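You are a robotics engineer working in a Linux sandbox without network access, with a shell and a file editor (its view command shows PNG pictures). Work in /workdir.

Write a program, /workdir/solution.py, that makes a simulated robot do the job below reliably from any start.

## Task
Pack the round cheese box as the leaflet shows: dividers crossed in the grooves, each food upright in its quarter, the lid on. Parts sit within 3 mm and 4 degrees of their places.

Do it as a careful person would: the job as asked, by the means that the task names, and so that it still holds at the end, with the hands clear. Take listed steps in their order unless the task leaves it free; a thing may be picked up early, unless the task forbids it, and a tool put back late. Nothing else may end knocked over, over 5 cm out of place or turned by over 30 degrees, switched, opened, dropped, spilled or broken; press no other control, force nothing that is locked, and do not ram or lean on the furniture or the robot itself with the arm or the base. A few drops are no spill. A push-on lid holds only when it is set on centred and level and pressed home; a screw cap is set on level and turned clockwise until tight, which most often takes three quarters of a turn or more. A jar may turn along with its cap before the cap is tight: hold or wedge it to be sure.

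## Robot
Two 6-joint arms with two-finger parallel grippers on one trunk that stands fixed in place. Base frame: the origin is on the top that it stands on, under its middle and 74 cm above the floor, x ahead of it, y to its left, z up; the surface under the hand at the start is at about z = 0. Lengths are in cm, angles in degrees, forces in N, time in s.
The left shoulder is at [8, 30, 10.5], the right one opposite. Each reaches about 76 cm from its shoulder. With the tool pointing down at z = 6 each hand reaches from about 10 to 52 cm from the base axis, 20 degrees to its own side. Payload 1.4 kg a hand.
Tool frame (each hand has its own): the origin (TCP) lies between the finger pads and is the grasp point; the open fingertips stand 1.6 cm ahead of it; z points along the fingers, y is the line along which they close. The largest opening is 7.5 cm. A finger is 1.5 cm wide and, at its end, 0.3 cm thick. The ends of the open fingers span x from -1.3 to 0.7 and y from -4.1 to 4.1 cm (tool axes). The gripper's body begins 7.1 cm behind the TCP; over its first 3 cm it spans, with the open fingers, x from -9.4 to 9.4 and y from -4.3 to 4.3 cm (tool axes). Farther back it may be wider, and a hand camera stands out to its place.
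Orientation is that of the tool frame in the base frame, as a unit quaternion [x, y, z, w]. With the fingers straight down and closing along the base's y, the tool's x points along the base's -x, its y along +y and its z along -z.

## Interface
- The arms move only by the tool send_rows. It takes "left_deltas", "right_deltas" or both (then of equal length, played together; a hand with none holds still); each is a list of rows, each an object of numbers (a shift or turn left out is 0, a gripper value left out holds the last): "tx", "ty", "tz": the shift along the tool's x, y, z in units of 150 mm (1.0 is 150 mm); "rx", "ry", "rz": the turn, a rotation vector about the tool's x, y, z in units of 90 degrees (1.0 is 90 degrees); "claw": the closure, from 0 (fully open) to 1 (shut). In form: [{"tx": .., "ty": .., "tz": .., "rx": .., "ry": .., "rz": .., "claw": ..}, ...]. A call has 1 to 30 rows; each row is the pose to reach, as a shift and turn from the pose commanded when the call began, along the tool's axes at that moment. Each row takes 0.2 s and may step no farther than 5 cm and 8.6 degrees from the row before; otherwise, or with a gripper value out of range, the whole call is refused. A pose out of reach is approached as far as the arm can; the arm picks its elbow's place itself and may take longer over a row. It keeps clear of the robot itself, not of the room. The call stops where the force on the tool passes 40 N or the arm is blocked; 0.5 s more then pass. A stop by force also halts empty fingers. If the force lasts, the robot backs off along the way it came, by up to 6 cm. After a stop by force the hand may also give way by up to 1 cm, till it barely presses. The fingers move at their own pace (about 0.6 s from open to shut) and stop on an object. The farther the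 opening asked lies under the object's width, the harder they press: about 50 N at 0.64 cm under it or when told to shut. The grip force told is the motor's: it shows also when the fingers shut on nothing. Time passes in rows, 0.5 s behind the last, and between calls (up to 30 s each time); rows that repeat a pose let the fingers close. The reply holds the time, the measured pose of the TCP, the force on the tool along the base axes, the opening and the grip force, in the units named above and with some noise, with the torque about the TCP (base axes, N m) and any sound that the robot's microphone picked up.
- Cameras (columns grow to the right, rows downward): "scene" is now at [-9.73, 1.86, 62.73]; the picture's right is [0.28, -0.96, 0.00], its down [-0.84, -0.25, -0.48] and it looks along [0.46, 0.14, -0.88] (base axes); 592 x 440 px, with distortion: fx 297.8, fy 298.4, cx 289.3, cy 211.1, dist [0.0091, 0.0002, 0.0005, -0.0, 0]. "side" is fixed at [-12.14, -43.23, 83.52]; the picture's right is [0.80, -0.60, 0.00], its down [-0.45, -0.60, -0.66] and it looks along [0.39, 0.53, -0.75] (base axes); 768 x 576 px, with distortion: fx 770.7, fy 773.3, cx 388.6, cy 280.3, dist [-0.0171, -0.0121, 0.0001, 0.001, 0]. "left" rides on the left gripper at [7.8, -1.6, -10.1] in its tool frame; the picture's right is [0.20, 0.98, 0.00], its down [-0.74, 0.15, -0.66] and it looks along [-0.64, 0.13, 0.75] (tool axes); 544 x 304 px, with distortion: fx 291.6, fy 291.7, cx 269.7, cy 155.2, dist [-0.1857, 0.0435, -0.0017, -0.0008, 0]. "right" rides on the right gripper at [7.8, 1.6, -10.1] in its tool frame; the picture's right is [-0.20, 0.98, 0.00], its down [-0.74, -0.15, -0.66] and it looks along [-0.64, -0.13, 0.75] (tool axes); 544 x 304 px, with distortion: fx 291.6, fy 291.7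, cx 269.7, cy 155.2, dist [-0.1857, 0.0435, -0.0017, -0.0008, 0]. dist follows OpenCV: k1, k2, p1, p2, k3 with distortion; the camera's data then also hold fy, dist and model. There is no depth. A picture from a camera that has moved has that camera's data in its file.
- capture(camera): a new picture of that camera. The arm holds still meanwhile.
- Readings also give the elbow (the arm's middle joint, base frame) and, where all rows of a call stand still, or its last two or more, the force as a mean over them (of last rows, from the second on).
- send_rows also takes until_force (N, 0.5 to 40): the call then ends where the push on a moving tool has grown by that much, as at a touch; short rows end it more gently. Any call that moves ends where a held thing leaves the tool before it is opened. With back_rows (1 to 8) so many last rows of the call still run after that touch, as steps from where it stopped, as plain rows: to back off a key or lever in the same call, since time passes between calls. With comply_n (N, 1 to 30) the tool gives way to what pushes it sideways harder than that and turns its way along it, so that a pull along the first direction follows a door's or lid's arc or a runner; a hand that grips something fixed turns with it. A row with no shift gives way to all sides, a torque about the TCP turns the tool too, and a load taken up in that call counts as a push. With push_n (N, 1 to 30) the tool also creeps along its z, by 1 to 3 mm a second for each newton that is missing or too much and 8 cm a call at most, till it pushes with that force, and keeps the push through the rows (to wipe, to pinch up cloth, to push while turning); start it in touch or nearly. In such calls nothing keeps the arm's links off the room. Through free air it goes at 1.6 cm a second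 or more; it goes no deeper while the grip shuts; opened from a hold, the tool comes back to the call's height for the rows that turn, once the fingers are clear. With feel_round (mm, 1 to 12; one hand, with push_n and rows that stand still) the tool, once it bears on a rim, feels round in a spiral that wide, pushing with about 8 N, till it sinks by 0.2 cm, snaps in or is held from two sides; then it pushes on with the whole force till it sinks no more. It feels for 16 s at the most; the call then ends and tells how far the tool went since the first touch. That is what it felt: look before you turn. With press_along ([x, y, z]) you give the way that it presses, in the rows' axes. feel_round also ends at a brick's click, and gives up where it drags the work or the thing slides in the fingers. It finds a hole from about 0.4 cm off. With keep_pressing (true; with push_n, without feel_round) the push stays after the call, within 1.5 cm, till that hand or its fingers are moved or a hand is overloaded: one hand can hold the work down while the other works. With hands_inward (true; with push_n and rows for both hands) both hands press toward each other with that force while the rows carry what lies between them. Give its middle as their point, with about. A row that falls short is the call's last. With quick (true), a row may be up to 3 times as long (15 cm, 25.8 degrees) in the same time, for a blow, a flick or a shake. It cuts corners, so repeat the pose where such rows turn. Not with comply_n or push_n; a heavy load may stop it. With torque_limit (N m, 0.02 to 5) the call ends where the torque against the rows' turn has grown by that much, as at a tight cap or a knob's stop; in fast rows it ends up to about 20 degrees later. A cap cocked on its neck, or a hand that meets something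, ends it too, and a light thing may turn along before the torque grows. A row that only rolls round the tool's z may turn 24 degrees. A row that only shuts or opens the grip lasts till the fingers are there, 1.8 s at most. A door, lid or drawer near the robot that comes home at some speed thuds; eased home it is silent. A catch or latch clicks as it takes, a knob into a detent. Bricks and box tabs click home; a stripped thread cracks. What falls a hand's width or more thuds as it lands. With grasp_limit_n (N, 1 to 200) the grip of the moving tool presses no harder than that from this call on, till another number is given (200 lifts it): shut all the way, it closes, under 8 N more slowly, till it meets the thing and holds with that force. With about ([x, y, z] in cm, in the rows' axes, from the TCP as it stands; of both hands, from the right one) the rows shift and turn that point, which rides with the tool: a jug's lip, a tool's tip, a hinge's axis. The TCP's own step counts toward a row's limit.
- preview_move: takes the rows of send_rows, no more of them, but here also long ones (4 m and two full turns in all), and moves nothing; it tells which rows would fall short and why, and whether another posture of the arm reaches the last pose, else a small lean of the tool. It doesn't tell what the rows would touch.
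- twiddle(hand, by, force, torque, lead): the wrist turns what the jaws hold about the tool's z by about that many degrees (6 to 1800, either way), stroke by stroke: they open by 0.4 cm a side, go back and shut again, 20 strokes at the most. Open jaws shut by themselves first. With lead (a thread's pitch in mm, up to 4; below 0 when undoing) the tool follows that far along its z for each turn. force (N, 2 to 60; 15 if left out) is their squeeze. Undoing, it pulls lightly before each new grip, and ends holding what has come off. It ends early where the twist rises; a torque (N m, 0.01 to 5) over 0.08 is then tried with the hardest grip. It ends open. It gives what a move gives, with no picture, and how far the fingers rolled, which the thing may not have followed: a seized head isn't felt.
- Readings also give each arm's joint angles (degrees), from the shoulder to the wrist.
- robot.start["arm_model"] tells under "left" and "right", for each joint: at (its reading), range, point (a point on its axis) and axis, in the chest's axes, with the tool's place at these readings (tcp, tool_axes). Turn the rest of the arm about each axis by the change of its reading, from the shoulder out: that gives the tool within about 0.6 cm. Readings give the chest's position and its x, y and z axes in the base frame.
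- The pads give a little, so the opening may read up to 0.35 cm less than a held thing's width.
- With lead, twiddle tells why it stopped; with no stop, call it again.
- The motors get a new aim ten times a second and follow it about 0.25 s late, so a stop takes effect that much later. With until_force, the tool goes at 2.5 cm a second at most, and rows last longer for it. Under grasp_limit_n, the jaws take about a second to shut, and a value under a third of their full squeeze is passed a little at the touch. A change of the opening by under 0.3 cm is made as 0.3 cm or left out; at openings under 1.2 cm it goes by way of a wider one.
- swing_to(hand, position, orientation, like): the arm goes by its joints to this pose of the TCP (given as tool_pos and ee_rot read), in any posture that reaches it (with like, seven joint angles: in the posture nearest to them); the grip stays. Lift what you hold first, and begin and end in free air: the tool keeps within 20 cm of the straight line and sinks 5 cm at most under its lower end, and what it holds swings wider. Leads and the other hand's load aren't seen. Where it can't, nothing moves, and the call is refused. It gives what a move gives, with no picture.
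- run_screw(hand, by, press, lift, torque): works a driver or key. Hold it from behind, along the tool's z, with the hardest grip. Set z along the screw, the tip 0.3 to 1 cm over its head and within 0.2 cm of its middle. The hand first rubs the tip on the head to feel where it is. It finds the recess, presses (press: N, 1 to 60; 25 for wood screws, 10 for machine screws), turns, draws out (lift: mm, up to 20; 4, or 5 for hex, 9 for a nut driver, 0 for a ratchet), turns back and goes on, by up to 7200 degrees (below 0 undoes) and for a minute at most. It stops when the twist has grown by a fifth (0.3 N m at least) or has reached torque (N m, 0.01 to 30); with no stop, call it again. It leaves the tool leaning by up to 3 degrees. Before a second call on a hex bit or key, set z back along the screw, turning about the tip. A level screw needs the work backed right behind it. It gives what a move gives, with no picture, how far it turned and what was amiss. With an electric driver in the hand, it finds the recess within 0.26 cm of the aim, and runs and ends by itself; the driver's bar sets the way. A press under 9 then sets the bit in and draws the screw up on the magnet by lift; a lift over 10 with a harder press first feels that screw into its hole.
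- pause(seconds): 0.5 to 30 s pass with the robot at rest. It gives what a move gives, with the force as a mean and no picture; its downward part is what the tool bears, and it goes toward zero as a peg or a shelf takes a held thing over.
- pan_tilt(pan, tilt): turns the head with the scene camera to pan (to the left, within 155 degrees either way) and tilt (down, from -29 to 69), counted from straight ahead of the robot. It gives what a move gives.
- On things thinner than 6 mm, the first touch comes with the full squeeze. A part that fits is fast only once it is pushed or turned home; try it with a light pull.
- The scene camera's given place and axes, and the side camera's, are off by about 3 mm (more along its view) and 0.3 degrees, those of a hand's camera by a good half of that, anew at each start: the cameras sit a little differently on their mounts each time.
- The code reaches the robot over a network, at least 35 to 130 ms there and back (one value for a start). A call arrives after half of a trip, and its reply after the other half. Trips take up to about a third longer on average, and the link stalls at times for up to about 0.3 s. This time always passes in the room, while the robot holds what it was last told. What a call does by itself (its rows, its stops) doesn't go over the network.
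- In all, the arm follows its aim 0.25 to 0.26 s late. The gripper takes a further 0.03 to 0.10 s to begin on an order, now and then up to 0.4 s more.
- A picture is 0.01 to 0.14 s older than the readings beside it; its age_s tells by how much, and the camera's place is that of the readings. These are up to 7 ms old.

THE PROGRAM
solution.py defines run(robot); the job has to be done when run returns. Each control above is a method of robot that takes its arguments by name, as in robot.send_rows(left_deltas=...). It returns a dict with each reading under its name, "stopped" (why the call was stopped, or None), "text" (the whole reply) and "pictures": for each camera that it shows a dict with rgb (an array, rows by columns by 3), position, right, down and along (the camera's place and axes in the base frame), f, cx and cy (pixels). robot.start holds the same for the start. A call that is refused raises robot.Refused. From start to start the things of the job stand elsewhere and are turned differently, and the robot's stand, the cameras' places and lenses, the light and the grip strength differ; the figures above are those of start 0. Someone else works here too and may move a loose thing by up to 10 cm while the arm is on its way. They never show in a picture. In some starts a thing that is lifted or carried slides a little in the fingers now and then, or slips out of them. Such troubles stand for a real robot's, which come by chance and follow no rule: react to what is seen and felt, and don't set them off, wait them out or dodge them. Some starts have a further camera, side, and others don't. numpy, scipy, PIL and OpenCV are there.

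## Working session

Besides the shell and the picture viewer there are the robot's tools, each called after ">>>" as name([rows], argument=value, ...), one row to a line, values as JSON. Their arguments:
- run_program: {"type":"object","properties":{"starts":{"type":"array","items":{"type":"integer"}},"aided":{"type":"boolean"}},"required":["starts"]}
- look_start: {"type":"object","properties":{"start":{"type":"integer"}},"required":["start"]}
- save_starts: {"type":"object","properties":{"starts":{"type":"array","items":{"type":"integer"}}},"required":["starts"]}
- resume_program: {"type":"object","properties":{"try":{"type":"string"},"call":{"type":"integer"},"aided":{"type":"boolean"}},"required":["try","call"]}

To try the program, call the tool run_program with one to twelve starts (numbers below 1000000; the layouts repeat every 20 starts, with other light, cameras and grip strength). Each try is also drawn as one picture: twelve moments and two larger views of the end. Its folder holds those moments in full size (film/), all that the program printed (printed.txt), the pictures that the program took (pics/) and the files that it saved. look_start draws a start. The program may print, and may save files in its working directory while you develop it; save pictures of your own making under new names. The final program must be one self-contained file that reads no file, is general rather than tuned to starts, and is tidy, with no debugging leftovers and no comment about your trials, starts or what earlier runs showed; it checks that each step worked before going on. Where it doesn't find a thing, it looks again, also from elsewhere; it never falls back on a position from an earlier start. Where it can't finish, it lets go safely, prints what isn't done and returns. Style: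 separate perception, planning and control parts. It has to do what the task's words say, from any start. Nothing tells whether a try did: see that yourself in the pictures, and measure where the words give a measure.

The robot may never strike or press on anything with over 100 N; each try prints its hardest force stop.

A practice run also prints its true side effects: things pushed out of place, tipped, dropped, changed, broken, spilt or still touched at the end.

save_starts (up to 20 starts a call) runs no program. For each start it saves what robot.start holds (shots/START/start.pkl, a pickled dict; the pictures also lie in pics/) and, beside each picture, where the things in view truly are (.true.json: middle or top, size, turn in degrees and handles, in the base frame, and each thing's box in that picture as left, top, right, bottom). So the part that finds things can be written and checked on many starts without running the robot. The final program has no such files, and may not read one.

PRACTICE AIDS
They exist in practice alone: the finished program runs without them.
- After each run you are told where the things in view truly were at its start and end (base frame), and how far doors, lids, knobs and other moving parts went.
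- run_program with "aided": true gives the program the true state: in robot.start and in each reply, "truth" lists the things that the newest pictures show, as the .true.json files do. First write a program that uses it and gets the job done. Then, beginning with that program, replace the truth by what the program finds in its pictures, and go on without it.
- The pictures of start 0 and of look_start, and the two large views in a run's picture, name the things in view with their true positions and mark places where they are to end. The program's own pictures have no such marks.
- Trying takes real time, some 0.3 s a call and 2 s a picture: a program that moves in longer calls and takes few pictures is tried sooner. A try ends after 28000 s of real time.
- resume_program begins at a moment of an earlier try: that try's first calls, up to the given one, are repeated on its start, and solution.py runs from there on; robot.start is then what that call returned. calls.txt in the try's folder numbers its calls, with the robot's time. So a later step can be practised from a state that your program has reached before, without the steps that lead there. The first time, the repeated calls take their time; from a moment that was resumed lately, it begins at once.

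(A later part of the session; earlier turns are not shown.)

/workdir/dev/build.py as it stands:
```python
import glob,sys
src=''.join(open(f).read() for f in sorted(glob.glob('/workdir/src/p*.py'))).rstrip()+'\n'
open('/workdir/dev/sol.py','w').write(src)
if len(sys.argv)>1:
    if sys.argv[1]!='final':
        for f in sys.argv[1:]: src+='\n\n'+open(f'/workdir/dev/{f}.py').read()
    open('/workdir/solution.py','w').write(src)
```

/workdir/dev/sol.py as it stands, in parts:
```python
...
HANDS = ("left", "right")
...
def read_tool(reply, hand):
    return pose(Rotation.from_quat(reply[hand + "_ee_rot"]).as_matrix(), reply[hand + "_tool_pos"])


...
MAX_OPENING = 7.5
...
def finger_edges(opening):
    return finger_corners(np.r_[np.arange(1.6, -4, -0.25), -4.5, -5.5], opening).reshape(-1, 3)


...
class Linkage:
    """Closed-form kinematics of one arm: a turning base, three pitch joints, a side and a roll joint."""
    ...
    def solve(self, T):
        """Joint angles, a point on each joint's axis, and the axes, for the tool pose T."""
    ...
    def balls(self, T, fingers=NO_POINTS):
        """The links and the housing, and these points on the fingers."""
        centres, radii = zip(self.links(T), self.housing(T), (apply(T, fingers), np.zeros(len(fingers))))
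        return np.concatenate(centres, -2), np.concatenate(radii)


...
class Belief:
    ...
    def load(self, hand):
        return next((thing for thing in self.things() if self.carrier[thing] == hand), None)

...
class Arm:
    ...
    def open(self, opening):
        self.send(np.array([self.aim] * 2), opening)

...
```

```bash
cd /workdir; cat src/p4_control.py; cat src/p3_planning.py
```

```text
# ======================================================================================
# Control
# ======================================================================================

class Arm:
    """Moves one hand to true poses, by way of the belief's calibration."""

    STIFFNESS = 6    # N per cm
    LEAST_FELT = 16  # N; the joints' friction hides smaller forces
    MOST_LAG = 1.0   # degrees by which a joint trails its command in free air

    def __init__(self, robot, belief, planner, hand):
        self.robot, self.belief, self.planner, self.hand = robot, belief, planner, hand
        self.linkage = belief.linkages[hand]
        self.aim = belief.reading[hand]  # the pose last commanded
        self.trim = np.zeros(6)          # by how much the joints have trailed their command, beyond friction
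        self.span = 0.0                  # the width of what it last closed on

    @property
    def pose(self):
        return self.belief.tool(self.hand)

    @property
    def opening(self):
        return self.belief.opening[self.hand]

    def joints(self, T=None):
        return self.linkage.solve(self.belief.reading[self.hand] if T is None else T)[0]

    def send(self, aims, opening=None, **options):
        """Command up to 30 poses; any stop but that at an awaited touch is a setback."""
        rows = [dict(zip(("tx", "ty", "tz", "rx", "ry", "rz"), move.tolist()))
                for move in untwist(invert(self.aim) @ aims) / (15, 15, 15, 90, 90, 90)]
        if opening is not None:
            rows[0]["claw"] = float(np.clip(1 - opening / MAX_OPENING, 0, 1))
        try:
            reply = self.robot.send_rows(**{self.hand + "_deltas": rows}, **options)
        except self.robot.Refused as refusal:
            raise Setback(f"a move of the {self.hand} hand was refused: {refusal}") from None
        for hand in HANDS:
            self.belief.note_reading(hand, read_tool(reply, hand))
            self.belief.opening[hand] = reply[hand + "_grip_width"]
        reading, stopped = self.belief.reading[self.hand], reply["stopped"]
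        if stopped and "as much as was asked" in stopped:
            move = untwist(invert(self.aim) @ aims[-1])
            progress = dot((invert(self.aim) @ reading)[:3, 3], unit(move[:3])) + 0.3
            self.aim = self.aim @ twist(move * progress / np.linalg.norm(move[:3]))
            return
        if stopped or "out of reach" in reply["text"]:
            self.aim = reading
            raise Setback(f"the {self.hand} hand was stopped: {stopped or 'out of reach'}")
        self.aim = aims[-1]

    @staticmethod
    def drag(turns):
        """By how much friction keeps the joints behind their command after these turns."""
        return 0.25 * np.tanh(turns / 0.4)

    def aim_for(self, target):
        reading = self.belief.reading_for(self.hand, target)
        return self.linkage.turned(reading, self.trim + self.drag(self.joints(reading) - self.joints()))

    def follow(self, aims, **options):
        """Move through free air; what the arm then trails beyond its friction is made up for from now on."""
        before = self.joints()
        for part in np.array_split(np.concatenate([aims, aims[-1:]]), len(aims) // 30 + 1):
            self.send(part, **options)
        lag = self.joints(self.aim) - self.joints() - self.drag(self.joints() - before)
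        self.trim = np.clip(0.7 * self.trim + 0.3 * lag, -1.5, 1.5)

    def catch_up(self):
        """After a stop the robot's command is only roughly known; in free air the readings tell it again."""
        lag = self.joints(self.aim) - self.joints()
        self.aim = self.linkage.turned(self.aim, np.clip(lag, -self.MOST_LAG, self.MOST_LAG) - lag)
        self.trim = np.clip(self.trim, -self.MOST_LAG, self.MOST_LAG)

    def travel(self, target, **options):
        """Go a long way, round whatever is in between."""
        step = 2.6 if self.belief.load(self.hand) else 3.8
        self.follow(self.planner.route(self.hand, self.aim, self.aim_for(target), step), **options)
        self.catch_up()

    def slide(self, target, step=1.5, **options):
        """Go in a straight line."""
        self.follow(straight(self.aim, self.aim_for(target), step), **options)

    def miss(self, target):
        """How far it is from the target, in one figure; height matters less."""
        shift, turn = self.pose[:3, 3] - target[:3, 3], untwist(invert(self.pose) @ target)[3:]
        return max(np.linalg.norm(shift * (1, 1, 0.4)), np.linalg.norm(turn) / 8)

    def settle(self, target, tolerance):
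        """Work the arm against its friction until it is at the target."""
        trim = self.trim
        for _ in range(7):
            if self.miss(target) < tolerance:
                return
            self.slide(target, 1.0)
        self.trim = trim

    def push(self, target, force):
        """Go straight to the target and so far below it that the soft arm bears on it with this force."""
        aim = self.aim_for(raised(target, -force / self.STIFFNESS))
        self.send(straight(self.aim, aim, 0.5)[:30], until_force=max(force, self.LEAST_FELT))

    def rise(self, height):
        if height > 0.3:
            self.slide(raised(self.pose, height))
            self.catch_up()

    def back_off(self):
        """Open a little, and draw back along the fingers."""
        self.open(self.opening + LET_GO)
        self.slide(self.pose @ pose(p=-STAND_OFF * Z))

    def open(self, opening):
        self.send(np.array([self.aim] * 2), opening)

    def close(self, width, force):
        """Shut the fingers; tells whether they have come to rest on something of this width."""
        self.span = width
        try:
            self.send(np.array([self.aim] * 7), 0, grasp_limit_n=force)
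            for _ in range(3):
                before = self.opening
                self.send(self.aim[None])
                if abs(self.opening - before) < 0.06:
                    break
        except Setback:
            return False
        return self.holds()

    def holds(self):
        return max(self.span - 0.6, 0.15) < self.opening < self.span + 0.3


# ======================================================================================
# Planning
# ======================================================================================

HEADROOM = 1.4     # of a hand over the things
SAG = 1.4          # by which what it carries may slide down
JOINT_MARGIN = 4
TUCKED = np.array([-30, 85, 80, 0])  # the middle four joints of an arm that is drawn in and up
STEEPEST_GRIP = 55  # from the vertical
STAND_OFF = 7  # from which one hand comes in to take a part from the other
LET_GO = 1.4   # by which that other then opens
SHOVE = 3.3    # how far a divider is pushed along when it lies too close to something

Grasp = namedtuple("Grasp", "hand grip turn kind score")  # kind is the Grips that grip is one of


def other_hand(hand):
    return HANDS[hand == HANDS[0]]


def mast_distance(points):
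    """The head's mast stands at the origin and leans back."""
    return np.minimum(drum_distance(points, 7.0, 0, 11),
                      drum_distance(points + np.multiply.outer(points[..., 2], 0.1 * X), 4.0, 0, 70))


def lowest(thing, T):
    return apply(T, thing.hull())[..., 2].min()


def blend(count):
    """Fractions of a move, easing in and out; the largest step is about 1.5 / count."""
    s = np.arange(1, count + 1) / count
    return s * s * (3 - 2 * s)


def straight(start, end, step):
    """Poses along a straight line, no more than step apart."""
    move = untwist(invert(start) @ end)
    count = int(1.5 * max(np.linalg.norm(move[:3]) / step, np.linalg.norm(move[3:]) / 4)) + 1
    return start @ twist(np.outer(blend(count), move))


class Planner:
    """Chooses poses and routes for the hands, from the belief."""

    def __init__(self, belief):
        self.belief, self.linkages = belief, belief.linkages
        self.random = np.random.default_rng(0)
        self.variety = 0.0  # how freely it departs from the best choice, which may have failed before

    def rest_pose(self, hand):
        """Out of the other arm's way and of the head's view, without swinging out to the right."""
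        yaw, reach, height, pitch = (108, 40, 15, 20) if hand == "left" else (0, 24, 30, 50)
        return tool_pose(self.linkages[hand].base + reach * level(yaw) + height * Z, yaw, pitch)

    def nearest_hand(self, point):
        return min(HANDS, key=lambda hand: np.linalg.norm(point - self.linkages[hand].base))

    def free_height(self, laden=False):
        """The height above which nothing is in the way."""
        belief = self.belief
        tops = [apply(belief.place(thing), thing.hull())[:, 2].max() for thing in belief.things()
                if isinstance(thing, Part) and belief.carrier[thing] not in HANDS]
        return max([Box.height, *tops]) + HEADROOM + SAG * laden

    def distance(self, points, ignore=()):
        belief = self.belief
        return np.minimum.reduce([belief.distance(points, ignore), mast_distance(points),
                                  points[..., 1] - belief.table_end - 2,
                                  *(fixture.distance(points) for fixture in belief.trays + belief.racks)])

    def arm_gap(self, hand, T, other_pose, fingers=finger_edges(MAX_OPENING)[::9]):
        return ball_gap(*self.linkages[hand].balls(T, fingers),
                        *self.linkages[other_hand(hand)].balls(other_pose, fingers))

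    def clearance(self, hand, T, opening, ignore=()):
        """The least gap from the arm, its foot left out, to the things that it doesn't hold."""
        centres, radii = self.linkages[hand].balls(T, finger_edges(opening))
        return (self.distance(centres[..., 1:, :], [*ignore, self.belief.load(hand)]) - radii[1:]).min(-1)

    def freedom(self, hand, T):
        """Positive where the arm can take the true pose T; 1 or more where it can with ease."""
        linkage, reading = self.linkages[hand], self.belief.reading_for(hand, T, rounds=1)
        return np.minimum((linkage.slack(reading) - JOINT_MARGIN) / 12, linkage.self_gap(reading) / 2)

    def strain(self, hand, T):
        """How far the wrist is turned from straight, where the arm is known best."""
        angles = self.linkages[hand].solve(T)[0]
        return np.abs(angles[..., 5]) / 300 + np.abs(angles[..., 4]) / 100

    def opening(self, hand, T, part, width):
        """How wide to open round the part at the tool pose T, sharing the room with its surroundings."""
        plays = np.linspace(*part.play, 8)
        room = [min(play / 2, self.clearance(hand, T, width + play, [part]) + 0.05) for play in plays]
        return width + plays[np.argmax(room)]

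    def rate(self, hand, part, place, grips, width):
        """How well the hand can grip or release the part at the place, in each of its turns; -inf if not."""
        T = place @ part.turns() @ grips[..., None, :, :]
        lifted = raised(T, Box.height + HEADROOM + SAG - lowest(part, place))
        freedom = np.minimum(self.freedom(hand, T), self.freedom(hand, lifted))
        score = np.full(freedom.shape, -np.inf)
        able = (freedom > 0) & (-T[..., 2, 2] > np.cos(np.radians(STEEPEST_GRIP)))
        if able.any():
            T = T[able]
            gap = self.clearance(hand, T, width + part.play[0], [part])
            shut = self.distance(apply(T, finger_edges(width + 0.1)[::3]), [part]).min(-1)
            apart = self.arm_gap(hand, T, self.rest_pose(other_hand(hand)))
            rating = (2 * np.minimum(gap / 0.5, 1) + 0.5 * np.minimum(gap, 1.5) + np.minimum(freedom[able], 1)
                      - self.strain(hand, T) + self.variety * self.random.random(len(T)))
            score[able] = np.where((np.minimum(gap, shut) > -0.1) & (apart > 2.5), rating, -np.inf)
        return score

    def best_grasp(self, part, start, kinds, onward):
        """The best grip of these kinds with either hand, or None; onward(hand) rates what is to follow."""
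        options = []
        for hand, grips in product(HANDS, kinds):
            scores = grips.merits[:, None] + self.rate(hand, part, start, grips.poses, grips.width) + onward(hand)
            k, turn = np.unravel_index(scores.argmax(), scores.shape)
            if np.isfinite(scores[k, turn]):
                options.append(Grasp(hand, grips.poses[k], part.turns()[turn], grips, scores[k, turn]))
        return max(options, default=None, key=lambda grasp: grasp.score)

    def grasp(self, part, start, goal):
        """The best way to take the part from the start to the goal with one grip, or None."""
        grips = part.grips()
        return self.best_grasp(part, start, [grips],
                               lambda hand: self.rate(hand, part, goal, grips.poses, grips.width).max(1)[:, None])

    def rescue(self, part, goal):
        """The best way to pick the part up at all, or None; rather with the hand that is far from the goal."""
        start, last = self.belief.place(part), self.nearest_hand(goal[:3, 3])
        kinds = [part.grips(), *(part.rescue_grips() if tilt_of(start) > 30 else ())]
        return self.best_grasp(part, start, kinds, lambda hand: 1.5 * (hand != last))

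    def shove(self, divider):
        """The touch from which to push a lying divider along, towards more room and easier reach; or None."""
        start = self.belief.place(divider)
        hulls = apply(start @ divider.turns() @ pose(p=-SHOVE * X), divider.hull())
        hulls[..., 2] = np.maximum(hulls[..., 2], 0.8)
        room = np.minimum(self.distance(hulls, [divider]), 1)
        reach = np.min([np.linalg.norm(hulls.mean(1) - self.linkages[hand].base, axis=1) for hand in HANDS], 0)
        prospects = 2 * room.min(1) + 2 * room.mean(1) - np.abs(reach - 30) / 5
        return self.best_grasp(divider, start, [divider.touches()], lambda hand: prospects)

    def turn_for(self, part, goal):
        """The best of its equal turns in which to bring the held part to the goal, or None."""
        hand = self.belief.carrier[part]
        scores = self.rate(hand, part, goal, self.belief.relative(hand, part), self.belief.opening[hand])
        return part.turns()[scores.argmax()] if np.isfinite(scores.max()) else None

    def relay(self, part, goal, origin, spots):
        """Where to stand the held part for another grip to take it on: where it came from, or on a spot; or None."""
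        ring = spots[:, None] + 2 * Z + np.vstack([spokes(12) * (part.radius + 1), spokes(6) * part.radius / 2])
        spots = spots[self.distance(ring, [part]).min(1) > 1.5]
        reach = np.max([np.linalg.norm(spots - self.linkages[hand].base, axis=1) for hand in HANDS], 0)
        places = list(pose(p=spots[np.argsort(reach)][:40:5]))
        if tilt_of(origin) < 1 and origin[2, 3] < Box.floor:
            places.insert(0, origin)
        return next((place for place in places
                     if self.turn_for(part, place) is not None and self.grasp(part, place, goal)), None)

    def hand_gap(self, hand, T, opening):
        """How far the hand keeps from the other one, shut or letting go, when it is at T in that one's tool frame."""
        other = other_hand(hand)
        gaps = [ball_gap(*self.linkages[hand].housing(T), *self.linkages[other].housing(np.eye(4))) - 2]
        for span in self.belief.opening[other] + np.array([0, LET_GO]):
            gaps += [finger_distance(apply(T, finger_edges(opening)), span).min(-1),
                     finger_distance(apply(invert(T), finger_edges(span)), opening).min(-1)]
        return np.minimum.reduce(gaps)

    def meeting_room(self, giver, offers, takes):
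        """Positive where the giver can hold its load out at the offer, and the other hand come in to the take."""
        taker, load = other_hand(giver), self.belief.load(giver)
        low = apply(offers @ self.belief.relative(load, giver), load.hull())[..., 2].min(-1)
        margins = [low - self.free_height(laden=True), self.arm_gap(taker, offers @ takes, offers, NO_POINTS) - 2.2]
        for hand, T in ((giver, offers), (taker, offers @ takes)):
            centres, radii = self.linkages[hand].balls(T)
            margins += [2 * self.freedom(hand, T) - 1, 2 * self.freedom(hand, T @ pose(p=-STAND_OFF * Z)) - 1,
                        (self.distance(centres[:, 1:], [load]) - radii[1:]).min(-1) - 2.2]
        return np.minimum.reduce(margins)

    def best_meeting(self, giver, takes, merits):
        """The best offer and the index of its take, by sampling ever closer round the best so far; or None."""
        count, random = 1500, self.random
        spots = random.uniform((20, -12, 11), (44, 12, 24), (count, 3))
        yaw, pitch, roll = random.uniform((-110, -20, -100), (110, 70, 100), (count, 3)).T
        offers = tool_pose(spots, heading(spots - self.linkages[giver].base) + yaw, pitch, roll)
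        choice = random.integers(len(takes), size=count)
        for spread in (1, 0.8, 0.6, 0.45, 0.3, 0.2, 0):
            room = self.meeting_room(giver, offers, takes[choice])
            strain = self.strain(giver, offers) + self.strain(other_hand(giver), offers @ takes[choice])
            scores = 8 * np.minimum(room, 0.2) + np.minimum(room, 1.5) + merits[choice] - strain - offers[:, 2, 3] / 10
            best = np.argsort(-scores)[:60]
            offers, choice, room = offers[np.tile(best, 20)], choice[np.tile(best, 20)], room[best[0]]
            offers[60:] = offers[60:] @ twist(spread * random.normal(0, (3, 3, 3, 18, 18, 18), (1140, 6)))
            choice[700:] = random.integers(len(takes), size=500)
        return (offers[0], choice[0]) if room > 0 else None

    def meeting(self, part, goal):
        """Where to hold out the part, and the grasp with which the other hand takes it on towards the goal."""
        giver, turns = self.belief.carrier[part], part.turns()
        taker = other_hand(giver)
        for rescuing, grips in enumerate([part.grips(), *part.rescue_grips()]):
            takes = self.belief.relative(part, giver) @ turns @ grips.poses[:, None]
            gap = self.hand_gap(taker, takes, grips.width + part.play[1])
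            onward = self.rate(taker, part, goal, grips.poses, grips.width).max(1)
            if rescuing or part.stands:
                onward = np.maximum(onward, -2)
            merits = (grips.merits + onward)[:, None] + 2 * np.minimum(gap, 1.2)
            able = (gap > 0.3) & np.isfinite(merits)
            found = able.any() and self.best_meeting(giver, takes[able], merits[able])
            if found:
                k, turn = np.argwhere(able)[found[1]]
                return found[0], Grasp(taker, grips.poses[k], turns[turn], grips, merits[k, turn])
        raise Setback(f"the {part.name} can't be brought to its place")

    def viewpoint(self, hand, target, distance, turn, pitch):
        """A tool pose whose camera sees the target beside the fingers, as near to the wish as may be; or None.

        turn is the wished heading of the view, counted from that of the target from the arm's base.
        The other hand is left room to come down.
        """
        linkage = self.linkages[hand]
        yaw = heading(target - linkage.base) + turn
        yaws, pitches, distances = grid(yaw + np.arange(-100.0, 101, 10), pitch + np.arange(-15.0, 21, 5),
                                        distance * np.array([0.9, 1, 1.12, 1.25, 1.4]))
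        T = tool_pose((0, 0, 0), yaws, pitches)
        camera = T @ linkage.mount
        T[:, :3, 3] = target - camera[:, :3, 3] - distances[:, None] * (camera[:, :3, :3] @ unit(Z - 0.24 * Y))
        cost = (np.abs(yaws - yaw) / 40 + np.abs(pitches - pitch) / 20 + 4 * np.abs(distances / distance - 1)
                + self.variety * self.random.random(len(T)))
        able = (self.freedom(hand, T) > 0.4) & (T[:, 2, 3] > self.free_height() + TIP[2])
        T, cost = T[able], cost[able]
        links, sizes = linkage.links(T)
        share = np.linspace(0.1, 1, 7)
        sight = (T @ linkage.mount)[:, None, :3, 3] * (1 - share[:, None]) + np.outer(share, target)
        other_poses = raised(self.belief.tool(other_hand(hand)), np.array([[0], [-4], [-8]]))
        able = ((self.clearance(hand, T, MAX_OPENING) > 1.5) & (self.arm_gap(hand, T, other_poses).min(0) > 3.5)
                & (ball_gap(sight, share * distance / 4, links[:, Linkage.UPPER_ARM], sizes[Linkage.UPPER_ARM]) > 0))
        return T[able][cost[able].argmin()] if able.any() else None

    def shortfall(self, hand, readings):
        """By how much a path keeps less room than it should; near its ends, it only has to gain room."""
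        belief, linkage, load = self.belief, self.linkages[hand], self.belief.load(hand)
        T = belief.tool(hand, reading=readings)
        margins = [self.clearance(hand, T, belief.opening[hand]) - 1.2,
                   self.arm_gap(hand, T, belief.tool(other_hand(hand))) - 3,
                   (linkage.slack(readings) - JOINT_MARGIN) / 3, 2 * (linkage.self_gap(readings) - 0.5)]
        if load:
            hull = apply(T @ belief.relative(load, hand), load.hull())
            margins.append(self.distance(hull, [load]).min(-1) - 1.2 - SAG)
        gain = 0.1 * np.r_[0, np.linalg.norm(np.diff(T[:, :3, 3], axis=0), axis=1).cumsum()]
        return sum((np.minimum(np.minimum(m[0] + gain, m[-1] + gain[-1] - gain), 0) - m).max().clip(0) for m in margins)

    def route(self, hand, start, end, step):
        """Poses to command from the start to the end: the joints turn evenly, with the least detour that is clear."""
        linkage, samples = self.linkages[hand], np.linspace(0, 1, 31)
        turns = linkage.solve(end)[0] - linkage.solve(start)[0]
        halfway = linkage.turned(start, turns / 2)
        sizes = np.r_[0, np.geomspace(1.5, 16, 60)][:, None]
        shifts = sizes * unit(self.random.standard_normal((len(sizes), 3)) + 1.5 * Z)
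        angles = linkage.solve(halfway)[0]
        tucks = np.outer(np.linspace(0.3, 1.3, 6), np.r_[0, TUCKED - angles[1:5], 0])
        detours = np.vstack([linkage.solve(pose(p=shifts) @ halfway)[0] - angles, tucks])

        def path(s, detour):
            return linkage.turned(start, np.outer(s, turns) + np.outer(np.sin(np.pi * s), detour))

        least, best = 1.3, None
        for detour in detours:
            short = self.shortfall(hand, path(samples, detour))
            if short < least - 0.1:
                least, best = short, detour
            if least < 0.15:
                break
        if best is None:
            raise NoRoute(f"there is no clear route for the {hand} hand")
        T = path(samples, best)
        moves = np.linalg.norm(untwist(invert(T[:-1]) @ T[1:]).reshape(-1, 2, 3), axis=-1)
        return path(blend(int(1.5 * len(moves) * (moves / (step, 7)).max()) + 2), best)
```

```bash
cd /workdir; sed -n 1,200p src/p1_models.py
```

```text
# ======================================================================================
# Models: the arms
# ======================================================================================

MAX_OPENING = 7.5
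NO_POINTS = np.zeros((0, 3))
TIP = 1.6 * Z
# Cross sections of a finger in the tool frame: z, x of its back, x of its front, thickness.
FINGER = np.array([(1.6, 0.6, -0.5, 0.3), (-0.9, 0.75, -3.1, 0.8), (-3.0, 0.85, -5.8, 1.6),
                   (-5.5, 0.85, -9.0, 2.3), (-9.0, 0.85, -9.0, 2.3)])
PALM = np.array([(x, y, z) for x in (0.7, -3, -6, -9.5) for y in (-3.7, 0, 3.7) for z in (-7, -9.5)])


def ball_gap(centres, radii, other_centres, other_radii):
    gaps = np.linalg.norm(centres[..., :, None, :] - other_centres[..., None, :, :], axis=-1)
    return (gaps - radii[:, None] - other_radii).min((-1, -2))


def finger_section(z):
    return (np.interp(z, FINGER[::-1, 0], FINGER[::-1, k]) for k in (1, 2, 3))


def finger_corners(z, opening):
    """Corners of both fingers' cross sections at the heights z, indexed [finger, height, corner]."""
    back, front, thick = finger_section(z)
    return np.array([[(x, side * (opening / 2 + y), z) for x in (back, front) for y in (0 * z, thick)]
                     for side in (-1, 1)]).transpose(0, 3, 1, 2)


def finger_edges(opening):
    return finger_corners(np.r_[np.arange(1.6, -4, -0.25), -4.5, -5.5], opening).reshape(-1, 3)


def finger_distance(points, opening):
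    """Signed distance from the fingers, of points in the tool frame."""
    x, y, z = np.moveaxis(points, -1, 0)
    back, front, thick = finger_section(z)
    out = np.abs(y) - opening / 2
    return np.maximum.reduce([x - back, 0.7 * (front - x), -out, out - thick, z - TIP[2]])


class Linkage:
    """Closed-form kinematics of one arm: a turning base, three pitch joints, a side and a roll joint."""

    MIN_BEND, MAX_SIDE = 22, 68  # these keep it away from its singular postures
    UPPER_ARM = slice(0, 6)  # of the chain of links

    def __init__(self, start, hand):
        model, used = start["arm_model"][hand], [0, 1, 3, 4, 5, 6]
        points = np.array(model["point"])[used] + start["chest position"]
        axes = np.array(model["axis"])[used]
        tool = pose(np.array(model["tool_axes"]).T, np.add(model["tcp"], start["chest position"]))
        wrist = points[5] + axes[5] * dot(points[4] - points[5], axes[5])
        self.wrist = apply(invert(tool), wrist[None])[0]
        self.base = points[0] * (1, 1, 0)
        self.shoulder = np.linalg.norm((points[1] - points[0])[:2]), points[1, 2]
        self.lengths = np.linalg.norm(np.diff([*points[1:4], wrist], axis=0), axis=1)
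        self.limits = np.array(model["range"])[used]
        self.limits[1:4] += (self.solve(tool)[0] - np.array(model["at"])[used])[1:4, None]
        self.limits[0] = -120, 120
        self.limits[2, 0] = self.MIN_BEND
        self.limits[4] = -self.MAX_SIDE, self.MAX_SIDE
        self.mount = invert(read_tool(start, hand)) @ read_camera(start["pictures"][hand])

    def solve(self, T):
        """Joint angles, a point on each joint's axis, and the axes, for the tool pose T."""
        upper, fore, short = self.lengths
        wrist = T[..., :3, :3] @ self.wrist + T[..., :3, 3]
        out = unit((wrist - self.base) * (1, 1, 0))
        across, fingers = np.cross(Z, out), T[..., :3, 2]
        down = unit(fingers - across * dot(fingers, across)[..., None])
        side_axis = np.cross(down, across)
        shoulder = self.base + out * self.shoulder[0] + Z * self.shoulder[1]
        knuckle = wrist - short * down
        span = np.linalg.norm(knuckle - shoulder, axis=-1)
        bend = np.arccos(np.clip((span ** 2 - upper ** 2 - fore ** 2) / (2 * upper * fore), -1, 1))
        lean = (np.arctan2(dot(knuckle - shoulder, out), (knuckle - shoulder)[..., 2])
                - np.arctan2(fore * np.sin(bend), upper + fore * np.cos(bend)))
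        elbow = shoulder + upper * (out * np.sin(lean)[..., None] + Z * np.cos(lean)[..., None])
        dip = np.pi - np.arctan2(dot(down, out), -down[..., 2])
        angles = np.stack([np.arctan2(out[..., 1], out[..., 0]), lean, bend, dip - lean - bend,
                           np.arcsin(dot(fingers, across)),
                           np.arctan2(dot(side_axis, T[..., :3, 1]), -dot(side_axis, T[..., :3, 0]))], -1)
        points = np.stack(np.broadcast_arrays(self.base, shoulder, elbow, knuckle, wrist, wrist), -2)
        axes = np.stack(np.broadcast_arrays(Z, across, across, across, side_axis, fingers), -2)
        return np.degrees(angles), points, axes

    def slack(self, T):
        """Degrees left to the nearest joint limit; negative when T is out of reach."""
        angles = self.solve(T)[0]
        return np.minimum(angles - self.limits[:, 0], self.limits[:, 1] - angles).min(-1)

    def turned(self, T, angles):
        """The tool pose T after each joint has turned by its angle."""
        _, points, axes = self.solve(T)
        for joint in range(5, -1, -1):
            R = rotation(axes[..., joint, :] * angles[..., joint, None])
            T = pose(R, points[..., joint, :] - dot(R, points[..., None, joint, :])) @ T
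        return T

    def gravity(self, T):
        """Rough torque (N m) of the arm's weight about each joint."""
        _, points, axes = self.solve(T)
        _, shoulder, elbow, knuckle = np.moveaxis(points, -2, 0)[:4]
        hand = T[..., :3, :3] @ (self.wrist + 4.6 * Z) + T[..., :3, 3]
        loads = [((shoulder + elbow) / 2, 0.8, 1), (elbow, 0.5, 1), ((elbow + knuckle) / 2, 0.6, 2),
                 (knuckle, 0.4, 2), (hand, 0.9, 5)]
        return sum(dot(axes, np.cross(centre[..., None, :] - points, -0.0981 * mass * Z)) * (np.arange(6) <= joint)
                   for centre, mass, joint in loads)

    def links(self, T):
        """Centres and radii of a chain of balls that covers the arm up to its wrist and the motor beside that."""
        _, points, axes = self.solve(T)
        chain = [(points[..., 0, :] + 6 * Z, 5.5)]
        for a, b, count, radius in ((1, 2, 5, 4.8), (2, 3, 5, 4.5), (3, 4, 2, 4.0)):
            chain += [(points[..., a, :] + (points[..., b, :] - points[..., a, :]) * k / count, radius)
                      for k in range(count)]
        chain += [(points[..., 4, :] + out * axes[..., 4, :], 4.0) for out in (0, 7)]
        return np.stack([c for c, _ in chain], -2), np.array([r for _, r in chain])

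    def housing(self, T):
        """Balls that cover the hand's motor, its camera and its palm."""
        camera = self.mount[:3, 3]
        centres = np.vstack([self.wrist + 5.5 * Z, camera * (0.4, 0.5, 1.1), camera, PALM])
        return apply(T, centres), np.r_[3.5, 2.0, 2.3, np.full(len(PALM), 0.8)]

    def self_gap(self, T):
        """From the hand to its own shoulder and upper arm; the robot won't go where this is negative."""
        (centres, radii), (hand, sizes) = self.links(T), self.housing(T)
        return ball_gap(hand, sizes + 0.4 * (sizes > 1), centres[..., self.UPPER_ARM, :], radii[self.UPPER_ARM])

    def balls(self, T, fingers=NO_POINTS):
        """The links and the housing, and these points on the fingers."""
        centres, radii = zip(self.links(T), self.housing(T), (apply(T, fingers), np.zeros(len(fingers))))
        return np.concatenate(centres, -2), np.concatenate(radii)


# ======================================================================================
# Models: the things
# ======================================================================================
# A thing's frame has its origin under its middle, z up. Colours are "tones": the logarithms of
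# brightness, of red over green and of green over blue, less those of the wooden table.
# An edge is a row of: point, tangent, a direction across it, and the way the tone changes in
# that direction (zero if it may change in any way).
# A patch is a row of: point, tone, tolerance.

ANY, BRIGHTER, GREENER, YELLOWER = np.array([(0, 0, 0), (1, 0, 0), (-0.45, -0.89, 0), (0.5, 0.4, 0.77)])
WOOD = (0.0, 0.0, 0.0, 0.4, 0.06, 0.09)
TRAY_FLOOR = 0.4


def edges_along(points, tangents, across, change):
    return np.hstack(np.broadcast_arrays(points, tangents, np.array(across, float), change))


def line_edges(a, b, count, across, change):
    a, b = np.array(a, float), np.array(b, float)
    return edges_along(a + np.outer((np.arange(count) + 0.5) / count, b - a), unit(b - a), across, change)


def spokes(count):
    return level(np.linspace(0, 360, 2 * count, endpoint=False)[1::2])


def ring_edges(out, radius, z, across, change):
    return edges_along(out * radius + z * Z, np.cross(Z, out), across, change)


def facing(out, eye, radius):
    """The spokes on the side of a cylinder that the eye sees squarely."""
    return out[out @ eye > radius + 0.2 * np.hypot(*eye[:2])]


def drum_edges(eye, radius, low, high, fillet, count=40, top=True, foot=True):
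    """The outline of a cylinder round z with rounded rims."""
    out, rows = spokes(count), []
    far = out @ eye < radius
    for z, way, wanted in ((high - fillet, Z, top), (low + fillet, -Z, foot)):
        if wanted:
            arc = out[far == (way @ (eye - z * Z) > 0)]
            core, tangent = arc * (radius - fillet) + z * Z, np.cross(Z, arc)
            normal = unit(np.cross(tangent, eye - core))
            normal *= np.sign(dot(normal, arc + way))[:, None]
            rows.append(edges_along(core + fillet * normal, tangent, normal, ANY))
    distance = np.hypot(*eye[:2])
    if distance > radius + 1:
        for side in level(heading(eye) + np.array([-1, 1]) * np.degrees(np.arccos(radius / distance))):
            rows.append(line_edges(side * radius + (low + fillet) * Z, side * radius + (high - fillet) * Z,
                                   max(2, round(2 * (high - low))), side, ANY))
    return np.vstack(rows)


def patches_at(points, colour, light=0.0):
    """light is how much more they face the ceiling than they do when the thing stands upright."""
    rows = np.hstack([points, np.tile(colour, (len(points), 1))])
    rows[:, 3] += 0.35 * light
    return rows


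def block_distance(points, centre, half):
```

```bash
cd /workdir; ls dev/*.py | tr '\n' ' '; grep -l "would meet" runs/*/dev.txt; grep -h "would meet" runs/0[2-3]*/dev.txt | cut -c1-250 | head -30; ls runs/033_start236 runs/033_start236/film
```

```text
dev/bs.py dev/build.py dev/c1.py dev/chk.py dev/common.py dev/d1.py dev/d2.py dev/dbg.py dev/e.py dev/e1.py dev/e2.py dev/e2b.py dev/e3.py dev/e4.py dev/e5.py dev/e6.py dev/e_a.py dev/e_b.py dev/e_c.py dev/ed.py dev/edit1.py dev/edit10.py dev/edit11.py dev/edit12.py dev/edit13.py dev/edit2.py dev/edit3.py dev/edit4.py dev/edit5.py dev/edit6.py dev/edit7.py dev/edit8.py dev/edit9.py dev/eps.py dev/epv.py dev/ev.py dev/fin.py dev/g1.py dev/g2.py dev/g3.py dev/g4.py dev/harness.py dev/hb.py dev/hf.py dev/hg.py dev/hk.py dev/hs.py dev/hv.py dev/j1.py dev/j2.py dev/jm.py dev/kin.py dev/l1.py dev/l2.py dev/lb.py dev/lc.py dev/ld.py dev/le.py dev/leaf.py dev/list.py dev/lt.py dev/lv.py dev/m1.py dev/m2.py dev/m3.py dev/m4.py dev/m5.py dev/mont.py dev/mv.py dev/per.py dev/pf.py dev/pf2.py dev/pf3.py dev/pf4.py dev/r1.py dev/r2.py dev/r3.py dev/r4.py dev/reach.py dev/replay.py dev/rp.py dev/s1.py dev/s2.py dev/s3.py dev/s4.py dev/snap.py dev/so.py dev/sol.py dev/st.py dev/st2.py dev/t1.py dev/t2.py dev/t3.py dev/t4.py dev/t5.py dev/t6.py dev/u1.py dev/u2.py dev/u3.py dev/u4.py dev/u5.py dev/u6.py dev/u7.py dev/unused.py dev/w1.py dev/w2.py dev/wall.py dev/x1.py dev/x10.py dev/x11.py dev/x2.py dev/x3.py dev/x4.py dev/x5.py dev/x6.py dev/x7.py dev/x8.py dev/x9.py dev/xl.py runs/009_start12/dev.txt
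runs/011_start21/dev.txt
runs/011_start25/dev.txt
runs/017_start108/dev.txt
runs/018_start121/dev.txt
runs/022_start112/dev.txt
runs/026_start181/dev.txt
runs/033_start236/dev.txt
    #301 t653 l 16 rows {'until_force': 16}  rd [22.36 35.73 6.41]y6.9 p10.7 r0.6 F [1 1 7] w 0.35 36.6  ["left hand out of reach, approached as far as the arm can: row 7 (row 7: the arm would meet the robot's body; short by 0.6 cm and 0.0 degrees)"]
 #132 t283 r 23 rows   rd [20.97 -14.70 11.86]y65.8 p64.4 r-38.7 F [-1 1 2] w 4.15 9.3  ["right hand out of reach, approached as far as the arm can: row 20 (row 20: the arm would meet the robot's body; short by 0.2 cm and 3.0 degrees)"]
    #98 t217 l 10 rows   rd [22.80 -20.91 13.13]y-71.5 p34.0 r-2.7 F [-1 4 -2] w 4.18 8.4  ['left hand out of reach, approached as far as the arm can: row 9 (row 9: the arm would meet the other arm; short by 0.4 cm and 0.0 degrees)']
   #99 t218 l 2 rows   rd [22.80 -20.92 13.14]y-71.4 p34.1 r-2.8 F [-1 3 -2] w 4.18 8.2  ['left hand out of reach, approached as far as the arm can: row 1 (row 1: the arm would meet the other arm; short by 0.6 cm and 0.0 degrees)']
    #100 t219 l 2 rows   rd [22.80 -20.92 13.14]y-71.4 p34.1 r-2.8 F [-1 4 -2] w 4.18 8.4  ['left hand out of reach, approached as far as the arm can: row 1 (row 1: the arm would meet the other arm; short by 0.7 cm and 0.0 degrees)']
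   #101 t220 l 2 rows   rd [22.80 -20.92 13.14]y-71.4 p34.1 r-2.8 F [-1 3 -2] w 4.18 8.1  ['left hand out of reach, approached as far as the arm can: row 1 (row 1: the arm would meet the other arm; short by 0.6 cm and 0.0 degrees)']
    #102 t220 l 2 rows   rd [22.80 -20.92 13.14]y-71.4 p34.1 r-2.8 F [-1 4 -2] w 4.18 8.5  ['left hand out of reach, approached as far as the arm can: row 1 (row 1: the arm would meet the other arm; short by 0.7 cm and 0.0 degrees)']
   #103 t221 l 2 rows   rd [22.81 -20.92 13.15]y-71.4 p34.1 r-2.8 F [-2 4 -1] w 4.18 8.1  ['left hand out of reach, approached as far as the arm can: row 1 (row 1: the arm would meet the other arm; short by 0.6 cm and 0.0 degrees)']
    #104 t222 l 2 rows   rd [22.81 -20.93 13.15]y-71.4 p34.1 r-2.8 F [-1 3 -2] w 4.18 7.7  ['left hand out of reach, approached as far as the arm can: row 1 (row 1: the arm would meet the other arm; short by 0.7 cm and 0.0 degrees)']
   #105 t223 l 2 rows   rd [22.81 -20.93 13.15]y-71.4 p34.1 r-2.8 F [-1 3 -2] w 4.18 7.9  ['left hand out of reach, approached as far as the arm can: row 1 (row 1: the arm would meet the other arm; short by 0.7 cm and 0.0 degrees)']
    #106 t224 l 2 rows   rd [22.81 -20.93 13.15]y-71.4 p34.1 r-2.8 F [-1 3 -2] w 4.18 8.2  ['left hand out of reach, approached as far as the arm can: row 1 (row 1: the arm would meet the other arm; short by 0.7 cm and 0.0 degrees)']
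   #107 t225 l 2 rows   rd [22.81 -20.93 13.15]y-71.4 p34.1 r-2.8 F [-2 4 -3] w 4.18 8.0  ['left hand out of reach, approached as far as the arm can: row 1 (row 1: the arm would meet the other arm; short by 0.6 cm and 0.0 degrees)']
    #108 t226 l 2 rows   rd [22.81 -20.93 13.15]y-71.4 p34.1 r-2.8 F [-1 4 -2] w 4.18 7.9  ['left hand out of reach, approached as far as the arm can: row 1 (row 1: the arm would meet the other arm; short by 0.6 cm and 0.0 degrees)']
   #109 t226 l 2 rows   rd [22.81 -20.93 13.16]y-71.4 p34.1 r-2.8 F [-1 4 -2] w 4.18 8.5  ['left hand out of reach, approached as far as the arm can: row 1 (row 1: the arm would meet the other arm; short by 0.6 cm and 0.0 degrees)']
    #110 t227 l 2 rows   rd [22.81 -20.94 13.16]y-71.4 p34.1 r-2.8 F [-1 4 -1] w 4.18 8.5  ['left hand out of reach, approached as far as the arm can: row 1 (row 1: the arm would meet the other arm; short by 0.6 cm and 0.0 degrees)']
   #111 t228 l 2 rows   rd [22.81 -20.94 13.16]y-71.4 p34.1 r-2.8 F [-0 4 -1] w 4.18 7.7  ['left hand out of reach, approached as far as the arm can: row 1 (row 1: the arm would meet the other arm; short by 0.7 cm and 0.0 degrees)']
    #112 t229 l 2 rows   rd [22.81 -20.94 13.16]y-71.4 p34.1 r-2.8 F [-2 4 -2] w 4.18 7.7  ['left hand out of reach, approached as far as the arm can: row 1 (row 1: the arm would meet the other arm; short by 0.6 cm and 0.0 degrees)']
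   #113 t230 l 2 rows   rd [22.81 -20.94 13.16]y-71.4 p34.1 r-2.8 F [-1 4 -2] w 4.18 7.8  ['left hand out of reach, approached as far as the arm can: row 1 (row 1: the arm would meet the other arm; short by 0.5 cm and 0.0 degrees)']
    #114 t230 l 2 rows   rd [22.81 -20.94 13.16]y-71.4 p34.1 r-2.8 F [-2 2 -2] w 4.18 8.1  ['left hand out of reach, approached as far as the arm can: row 1 (row 1: the arm would meet the other arm; short by 0.6 cm and 0.0 degrees)']
   #115 t231 l 2 rows   rd [22.81 -20.94 13.16]y-71.4 p34.1 r-2.8 F [-2 2 -1] w 4.18 8.0  ['left hand out of reach, approached as far as the arm can: row 1 (row 1: the arm would meet the other arm; short by 0.6 cm and 0.0 degrees)']
    #116 t232 l 2 rows   rd [22.81 -20.95 13.16]y-71.4 p34.1 r-2.8 F [-1 1 -3] w 4.18 8.0  ['left hand out of reach, approached as far as the arm can: row 1 (row 1: the arm would meet the other arm; short by 0.6 cm and 0.0 degrees)']
   #117 t233 l 2 rows   rd [22.81 -20.95 13.16]y-71.4 p34.1 r-2.8 F [-1 4 -2] w 4.18 7.8  ['left hand out of reach, approached as far as the arm can: row 1 (row 1: the arm would meet the other arm; short by 0.6 cm and 0.0 degrees)']
    #118 t234 l 2 rows   rd [22.81 -20.95 13.16]y-71.4 p34.1 r-2.8 F [-1 2 -2] w 4.18 7.7  ['left hand out of reach, approached as far as the arm can: row 1 (row 1: the arm would meet the other arm; short by 0.7 cm and 0.0 degrees)']
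   #119 t234 l 2 rows   rd [22.81 -20.95 13.17]y-71.4 p34.1 r-2.8 F [-1 3 -2] w 4.18 7.9  ['left hand out of reach, approached as far as the arm can: row 1 (row 1: the arm would meet the other arm; short by 0.6 cm and 0.0 degrees)']
    #120 t235 l 2 rows   rd [22.81 -20.95 13.17]y-71.4 p34.1 r-2.8 F [-1 2 -2] w 4.18 7.6  ['left hand out of reach, approached as far as the arm can: row 1 (row 1: the arm would meet the other arm; short by 0.6 cm and 0.0 degrees)']
   #121 t236 l 2 rows   rd [22.81 -20.95 13.17]y-71.4 p34.1 r-2.8 F [-1 2 -0] w 4.18 7.9  ['left hand out of reach, approached as far as the arm can: row 1 (row 1: the arm would meet the other arm; short by 0.6 cm and 0.0 degrees)']
    #122 t237 l 2 rows   rd [22.81 -20.95 13.17]y-71.4 p34.1 r-2.8 F [-1 2 -2] w 4.18 8.3  ['left hand out of reach, approached as far as the arm can: row 1 (row 1: the arm would meet the other arm; short by 0.7 cm and 0.0 degrees)']
   #123 t238 l 2 rows   rd [22.81 -20.95 13.17]y-71.4 p34.1 r-2.8 F [-0 3 -2] w 4.18 8.6  ['left hand out of reach, approached as far as the arm can: row 1 (row 1: the arm would meet the other arm; short by 0.6 cm and 0.0 degrees)']
    #124 t239 l 2 rows   rd [22.81 -20.96 13.17]y-71.4 p34.1 r-2.8 F [-2 3 -2] w 4.18 7.9  ['left hand out of reach, approached as far as the arm can: row 1 (row 1: the arm would meet the other arm; short by 0.6 cm and 0.0 degrees)']
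  #125 t239 l 2 rows   rd [22.81 -20.96 13.17]y-71.4 p34.1 r-2.8 F [-0 2 -2] w 4.18 8.4  ['left hand out of reach, approached as far as the arm can: row 1 (row 1: the arm would meet the other arm; short by 0.6 cm and 0.0 degrees)']
runs/033_start236:
calls.txt
dev.txt
film
film.png
log.pkl
pics
printed.txt
solution.py
v001.jpg
v002.jpg
v003.jpg
v004.jpg
v005.jpg
v006.jpg
v007.jpg
v008.jpg
v009.jpg
v010.jpg
v011.jpg
v012.jpg
v013.jpg
v014.jpg
v015.jpg
v016.jpg
v017.jpg
v018.jpg
v019.jpg
v020.jpg
v021.jpg
v022.jpg
v023.jpg
v024.jpg
v025.jpg
v026.jpg
v027.jpg
v028.jpg
v029.jpg
v030.jpg
v031.jpg
v032.jpg
v033.jpg
v034.jpg
v035.jpg
v036.jpg
v037.jpg
v038.jpg

runs/033_start236/film:
00_0s.png
01_16s.png
02_49s.png
03_70s.png
04_91s.png
05_98s.png
06_106s.png
07_123s.png
08_142s.png
09_174s.png
10_225s.png
11_264s.png
```

```bash
cd /workdir/dev; python build.py >/dev/null; python build.py final; cat > a1.py <<'E'
import pickle, numpy as np
from sol import *
np.set_printoptions(precision=1,suppress=True,linewidth=150)
log=pickle.load(open('../runs/033_start236/log.pkl','rb'))
start=log[0][2];L={h:Linkage(start,h) for h in HANDS}
for i in (90,92,95,98,110):
    o=log[i][2];T={h:read_tool(o,h) for h in HANDS}
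    f=finger_edges(MAX_OPENING)[::9]
    a,ra=L['left'].balls(T['left'],f);b,rb=L['right'].balls(T['right'],f)
    g=np.linalg.norm(a[:,None]-b[None],axis=-1)-ra[:,None]-rb
    k=np.argsort(g.ravel())[:4]
    print(i,T['left'][:3,3],[(int(x),int(y),round(g[x,y],2),a[x],b[y]) for x,y in zip(*np.unravel_index(k,g.shape))])
print(o['left_joint angles'],o['right_joint angles'],o['left_elbow'],o['right_elbow'])
print(L['right'].solve(T['right'])[1]);print(L['left'].solve(T['left'])[1])
E
python a1.py
```

```text
90 [ 22.4 -21.1  10.2] [(14, 63, np.float64(1.15), array([ 23.3, -20.8,  30.4]), array([ 26.8, -24.3,  31.7])), (14, 22, np.float64(1.68), array([ 23.3, -20.8,  30.4]), array([ 24.6, -26.2,  33.8])), (14, 23, np.float64(2.56), array([ 23.3, -20.8,  30.4]), array([ 22.6, -26.2,  35.4])), (14, 62, np.float64(2.71), array([ 23.3, -20.8,  30.4]), array([ 27.2, -26.2,  31.4]))]
92 [ 22.7 -21.    7.7] [(14, 63, np.float64(2.21), array([ 23.5, -20.8,  27.8]), array([ 26.8, -24.3,  31.7])), (14, 59, np.float64(3.1), array([ 23.5, -20.8,  27.8]), array([ 28.6, -25.1,  30.3])), (14, 22, np.float64(3.34), array([ 23.5, -20.8,  27.8]), array([ 24.6, -26.2,  33.8])), (14, 62, np.float64(3.42), array([ 23.5, -20.8,  27.8]), array([ 27.2, -26.1,  31.4]))]
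95 [ 22.9 -21.2   6. ] [(14, 63, np.float64(3.35), array([ 23.6, -20.8,  26.1]), array([ 26.8, -24.3,  31.7])), (14, 59, np.float64(3.79), array([ 23.6, -20.8,  26.1]), array([ 28.6, -25.1,  30.3])), (14, 17, np.float64(4.22), array([ 23.6, -20.8,  26.1]), array([ 17.6, -28.2,  30.5])), (14, 62, np.float64(4.33), array([ 23.6, -20.8,  26.1]), array([ 27.2, -26.2,  31.4]))]
98 [ 22.8 -20.9  13.1] [(14, 22, np.float64(0.68), array([ 23.7, -20.8,  33.3]), array([ 24.6, -26.2,  33.8])), (14, 63, np.float64(0.98), array([ 23.7, -20.8,  33.3]), array([ 26.8, -24.3,  31.7])), (14, 23, np.float64(1.07), array([ 23.7, -20.8,  33.3]), array([ 22.6, -26.2,  35.4])), (14, 28, np.float64(2.36), array([ 23.7, -20.8,  33.3]), array([ 26.9, -26.2,  36.6]))]
110 [ 22.8 -20.9  13.2] [(14, 22, np.float64(0.65), array([ 23.7, -20.8,  33.3]), array([ 24.6, -26.1,  33.8])), (14, 63, np.float64(0.95), array([ 23.7, -20.8,  33.3]), array([ 26.9, -24.3,  31.7])), (14, 23, np.float64(1.05), array([ 23.7, -20.8,  33.3]), array([ 22.7, -26.1,  35.5])), (14, 28, np.float64(2.33), array([ 23.7, -20.8,  33.3]), array([ 27. , -26.2,  36.7]))]
[70.8, 40.3, 0.0, 52.3, 53.3, 86.9, -0.4] [0.6, -30.1, 0.0, 96.3, 63.8, 90.7, 0.5] [12.3, 11.99, 30.6] [-5.2, -30.1, 33.29]
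[[  6.  -30.    0. ]
 [  8.  -30.   10.5]
 [ -5.2 -30.2  33.4]
 [ 14.8 -29.9  48.7]
 [ 20.5 -29.8  44. ]
 [ 20.5 -29.8  44. ]]
[[  6.   30.    0. ]
 [  6.6  28.1  10.5]
 [ 12.3  12.   30.6]
 [ 20.4 -11.4  35.5]
 [ 21.8 -15.3  29.4]
 [ 21.8 -15.3  29.4]]
```

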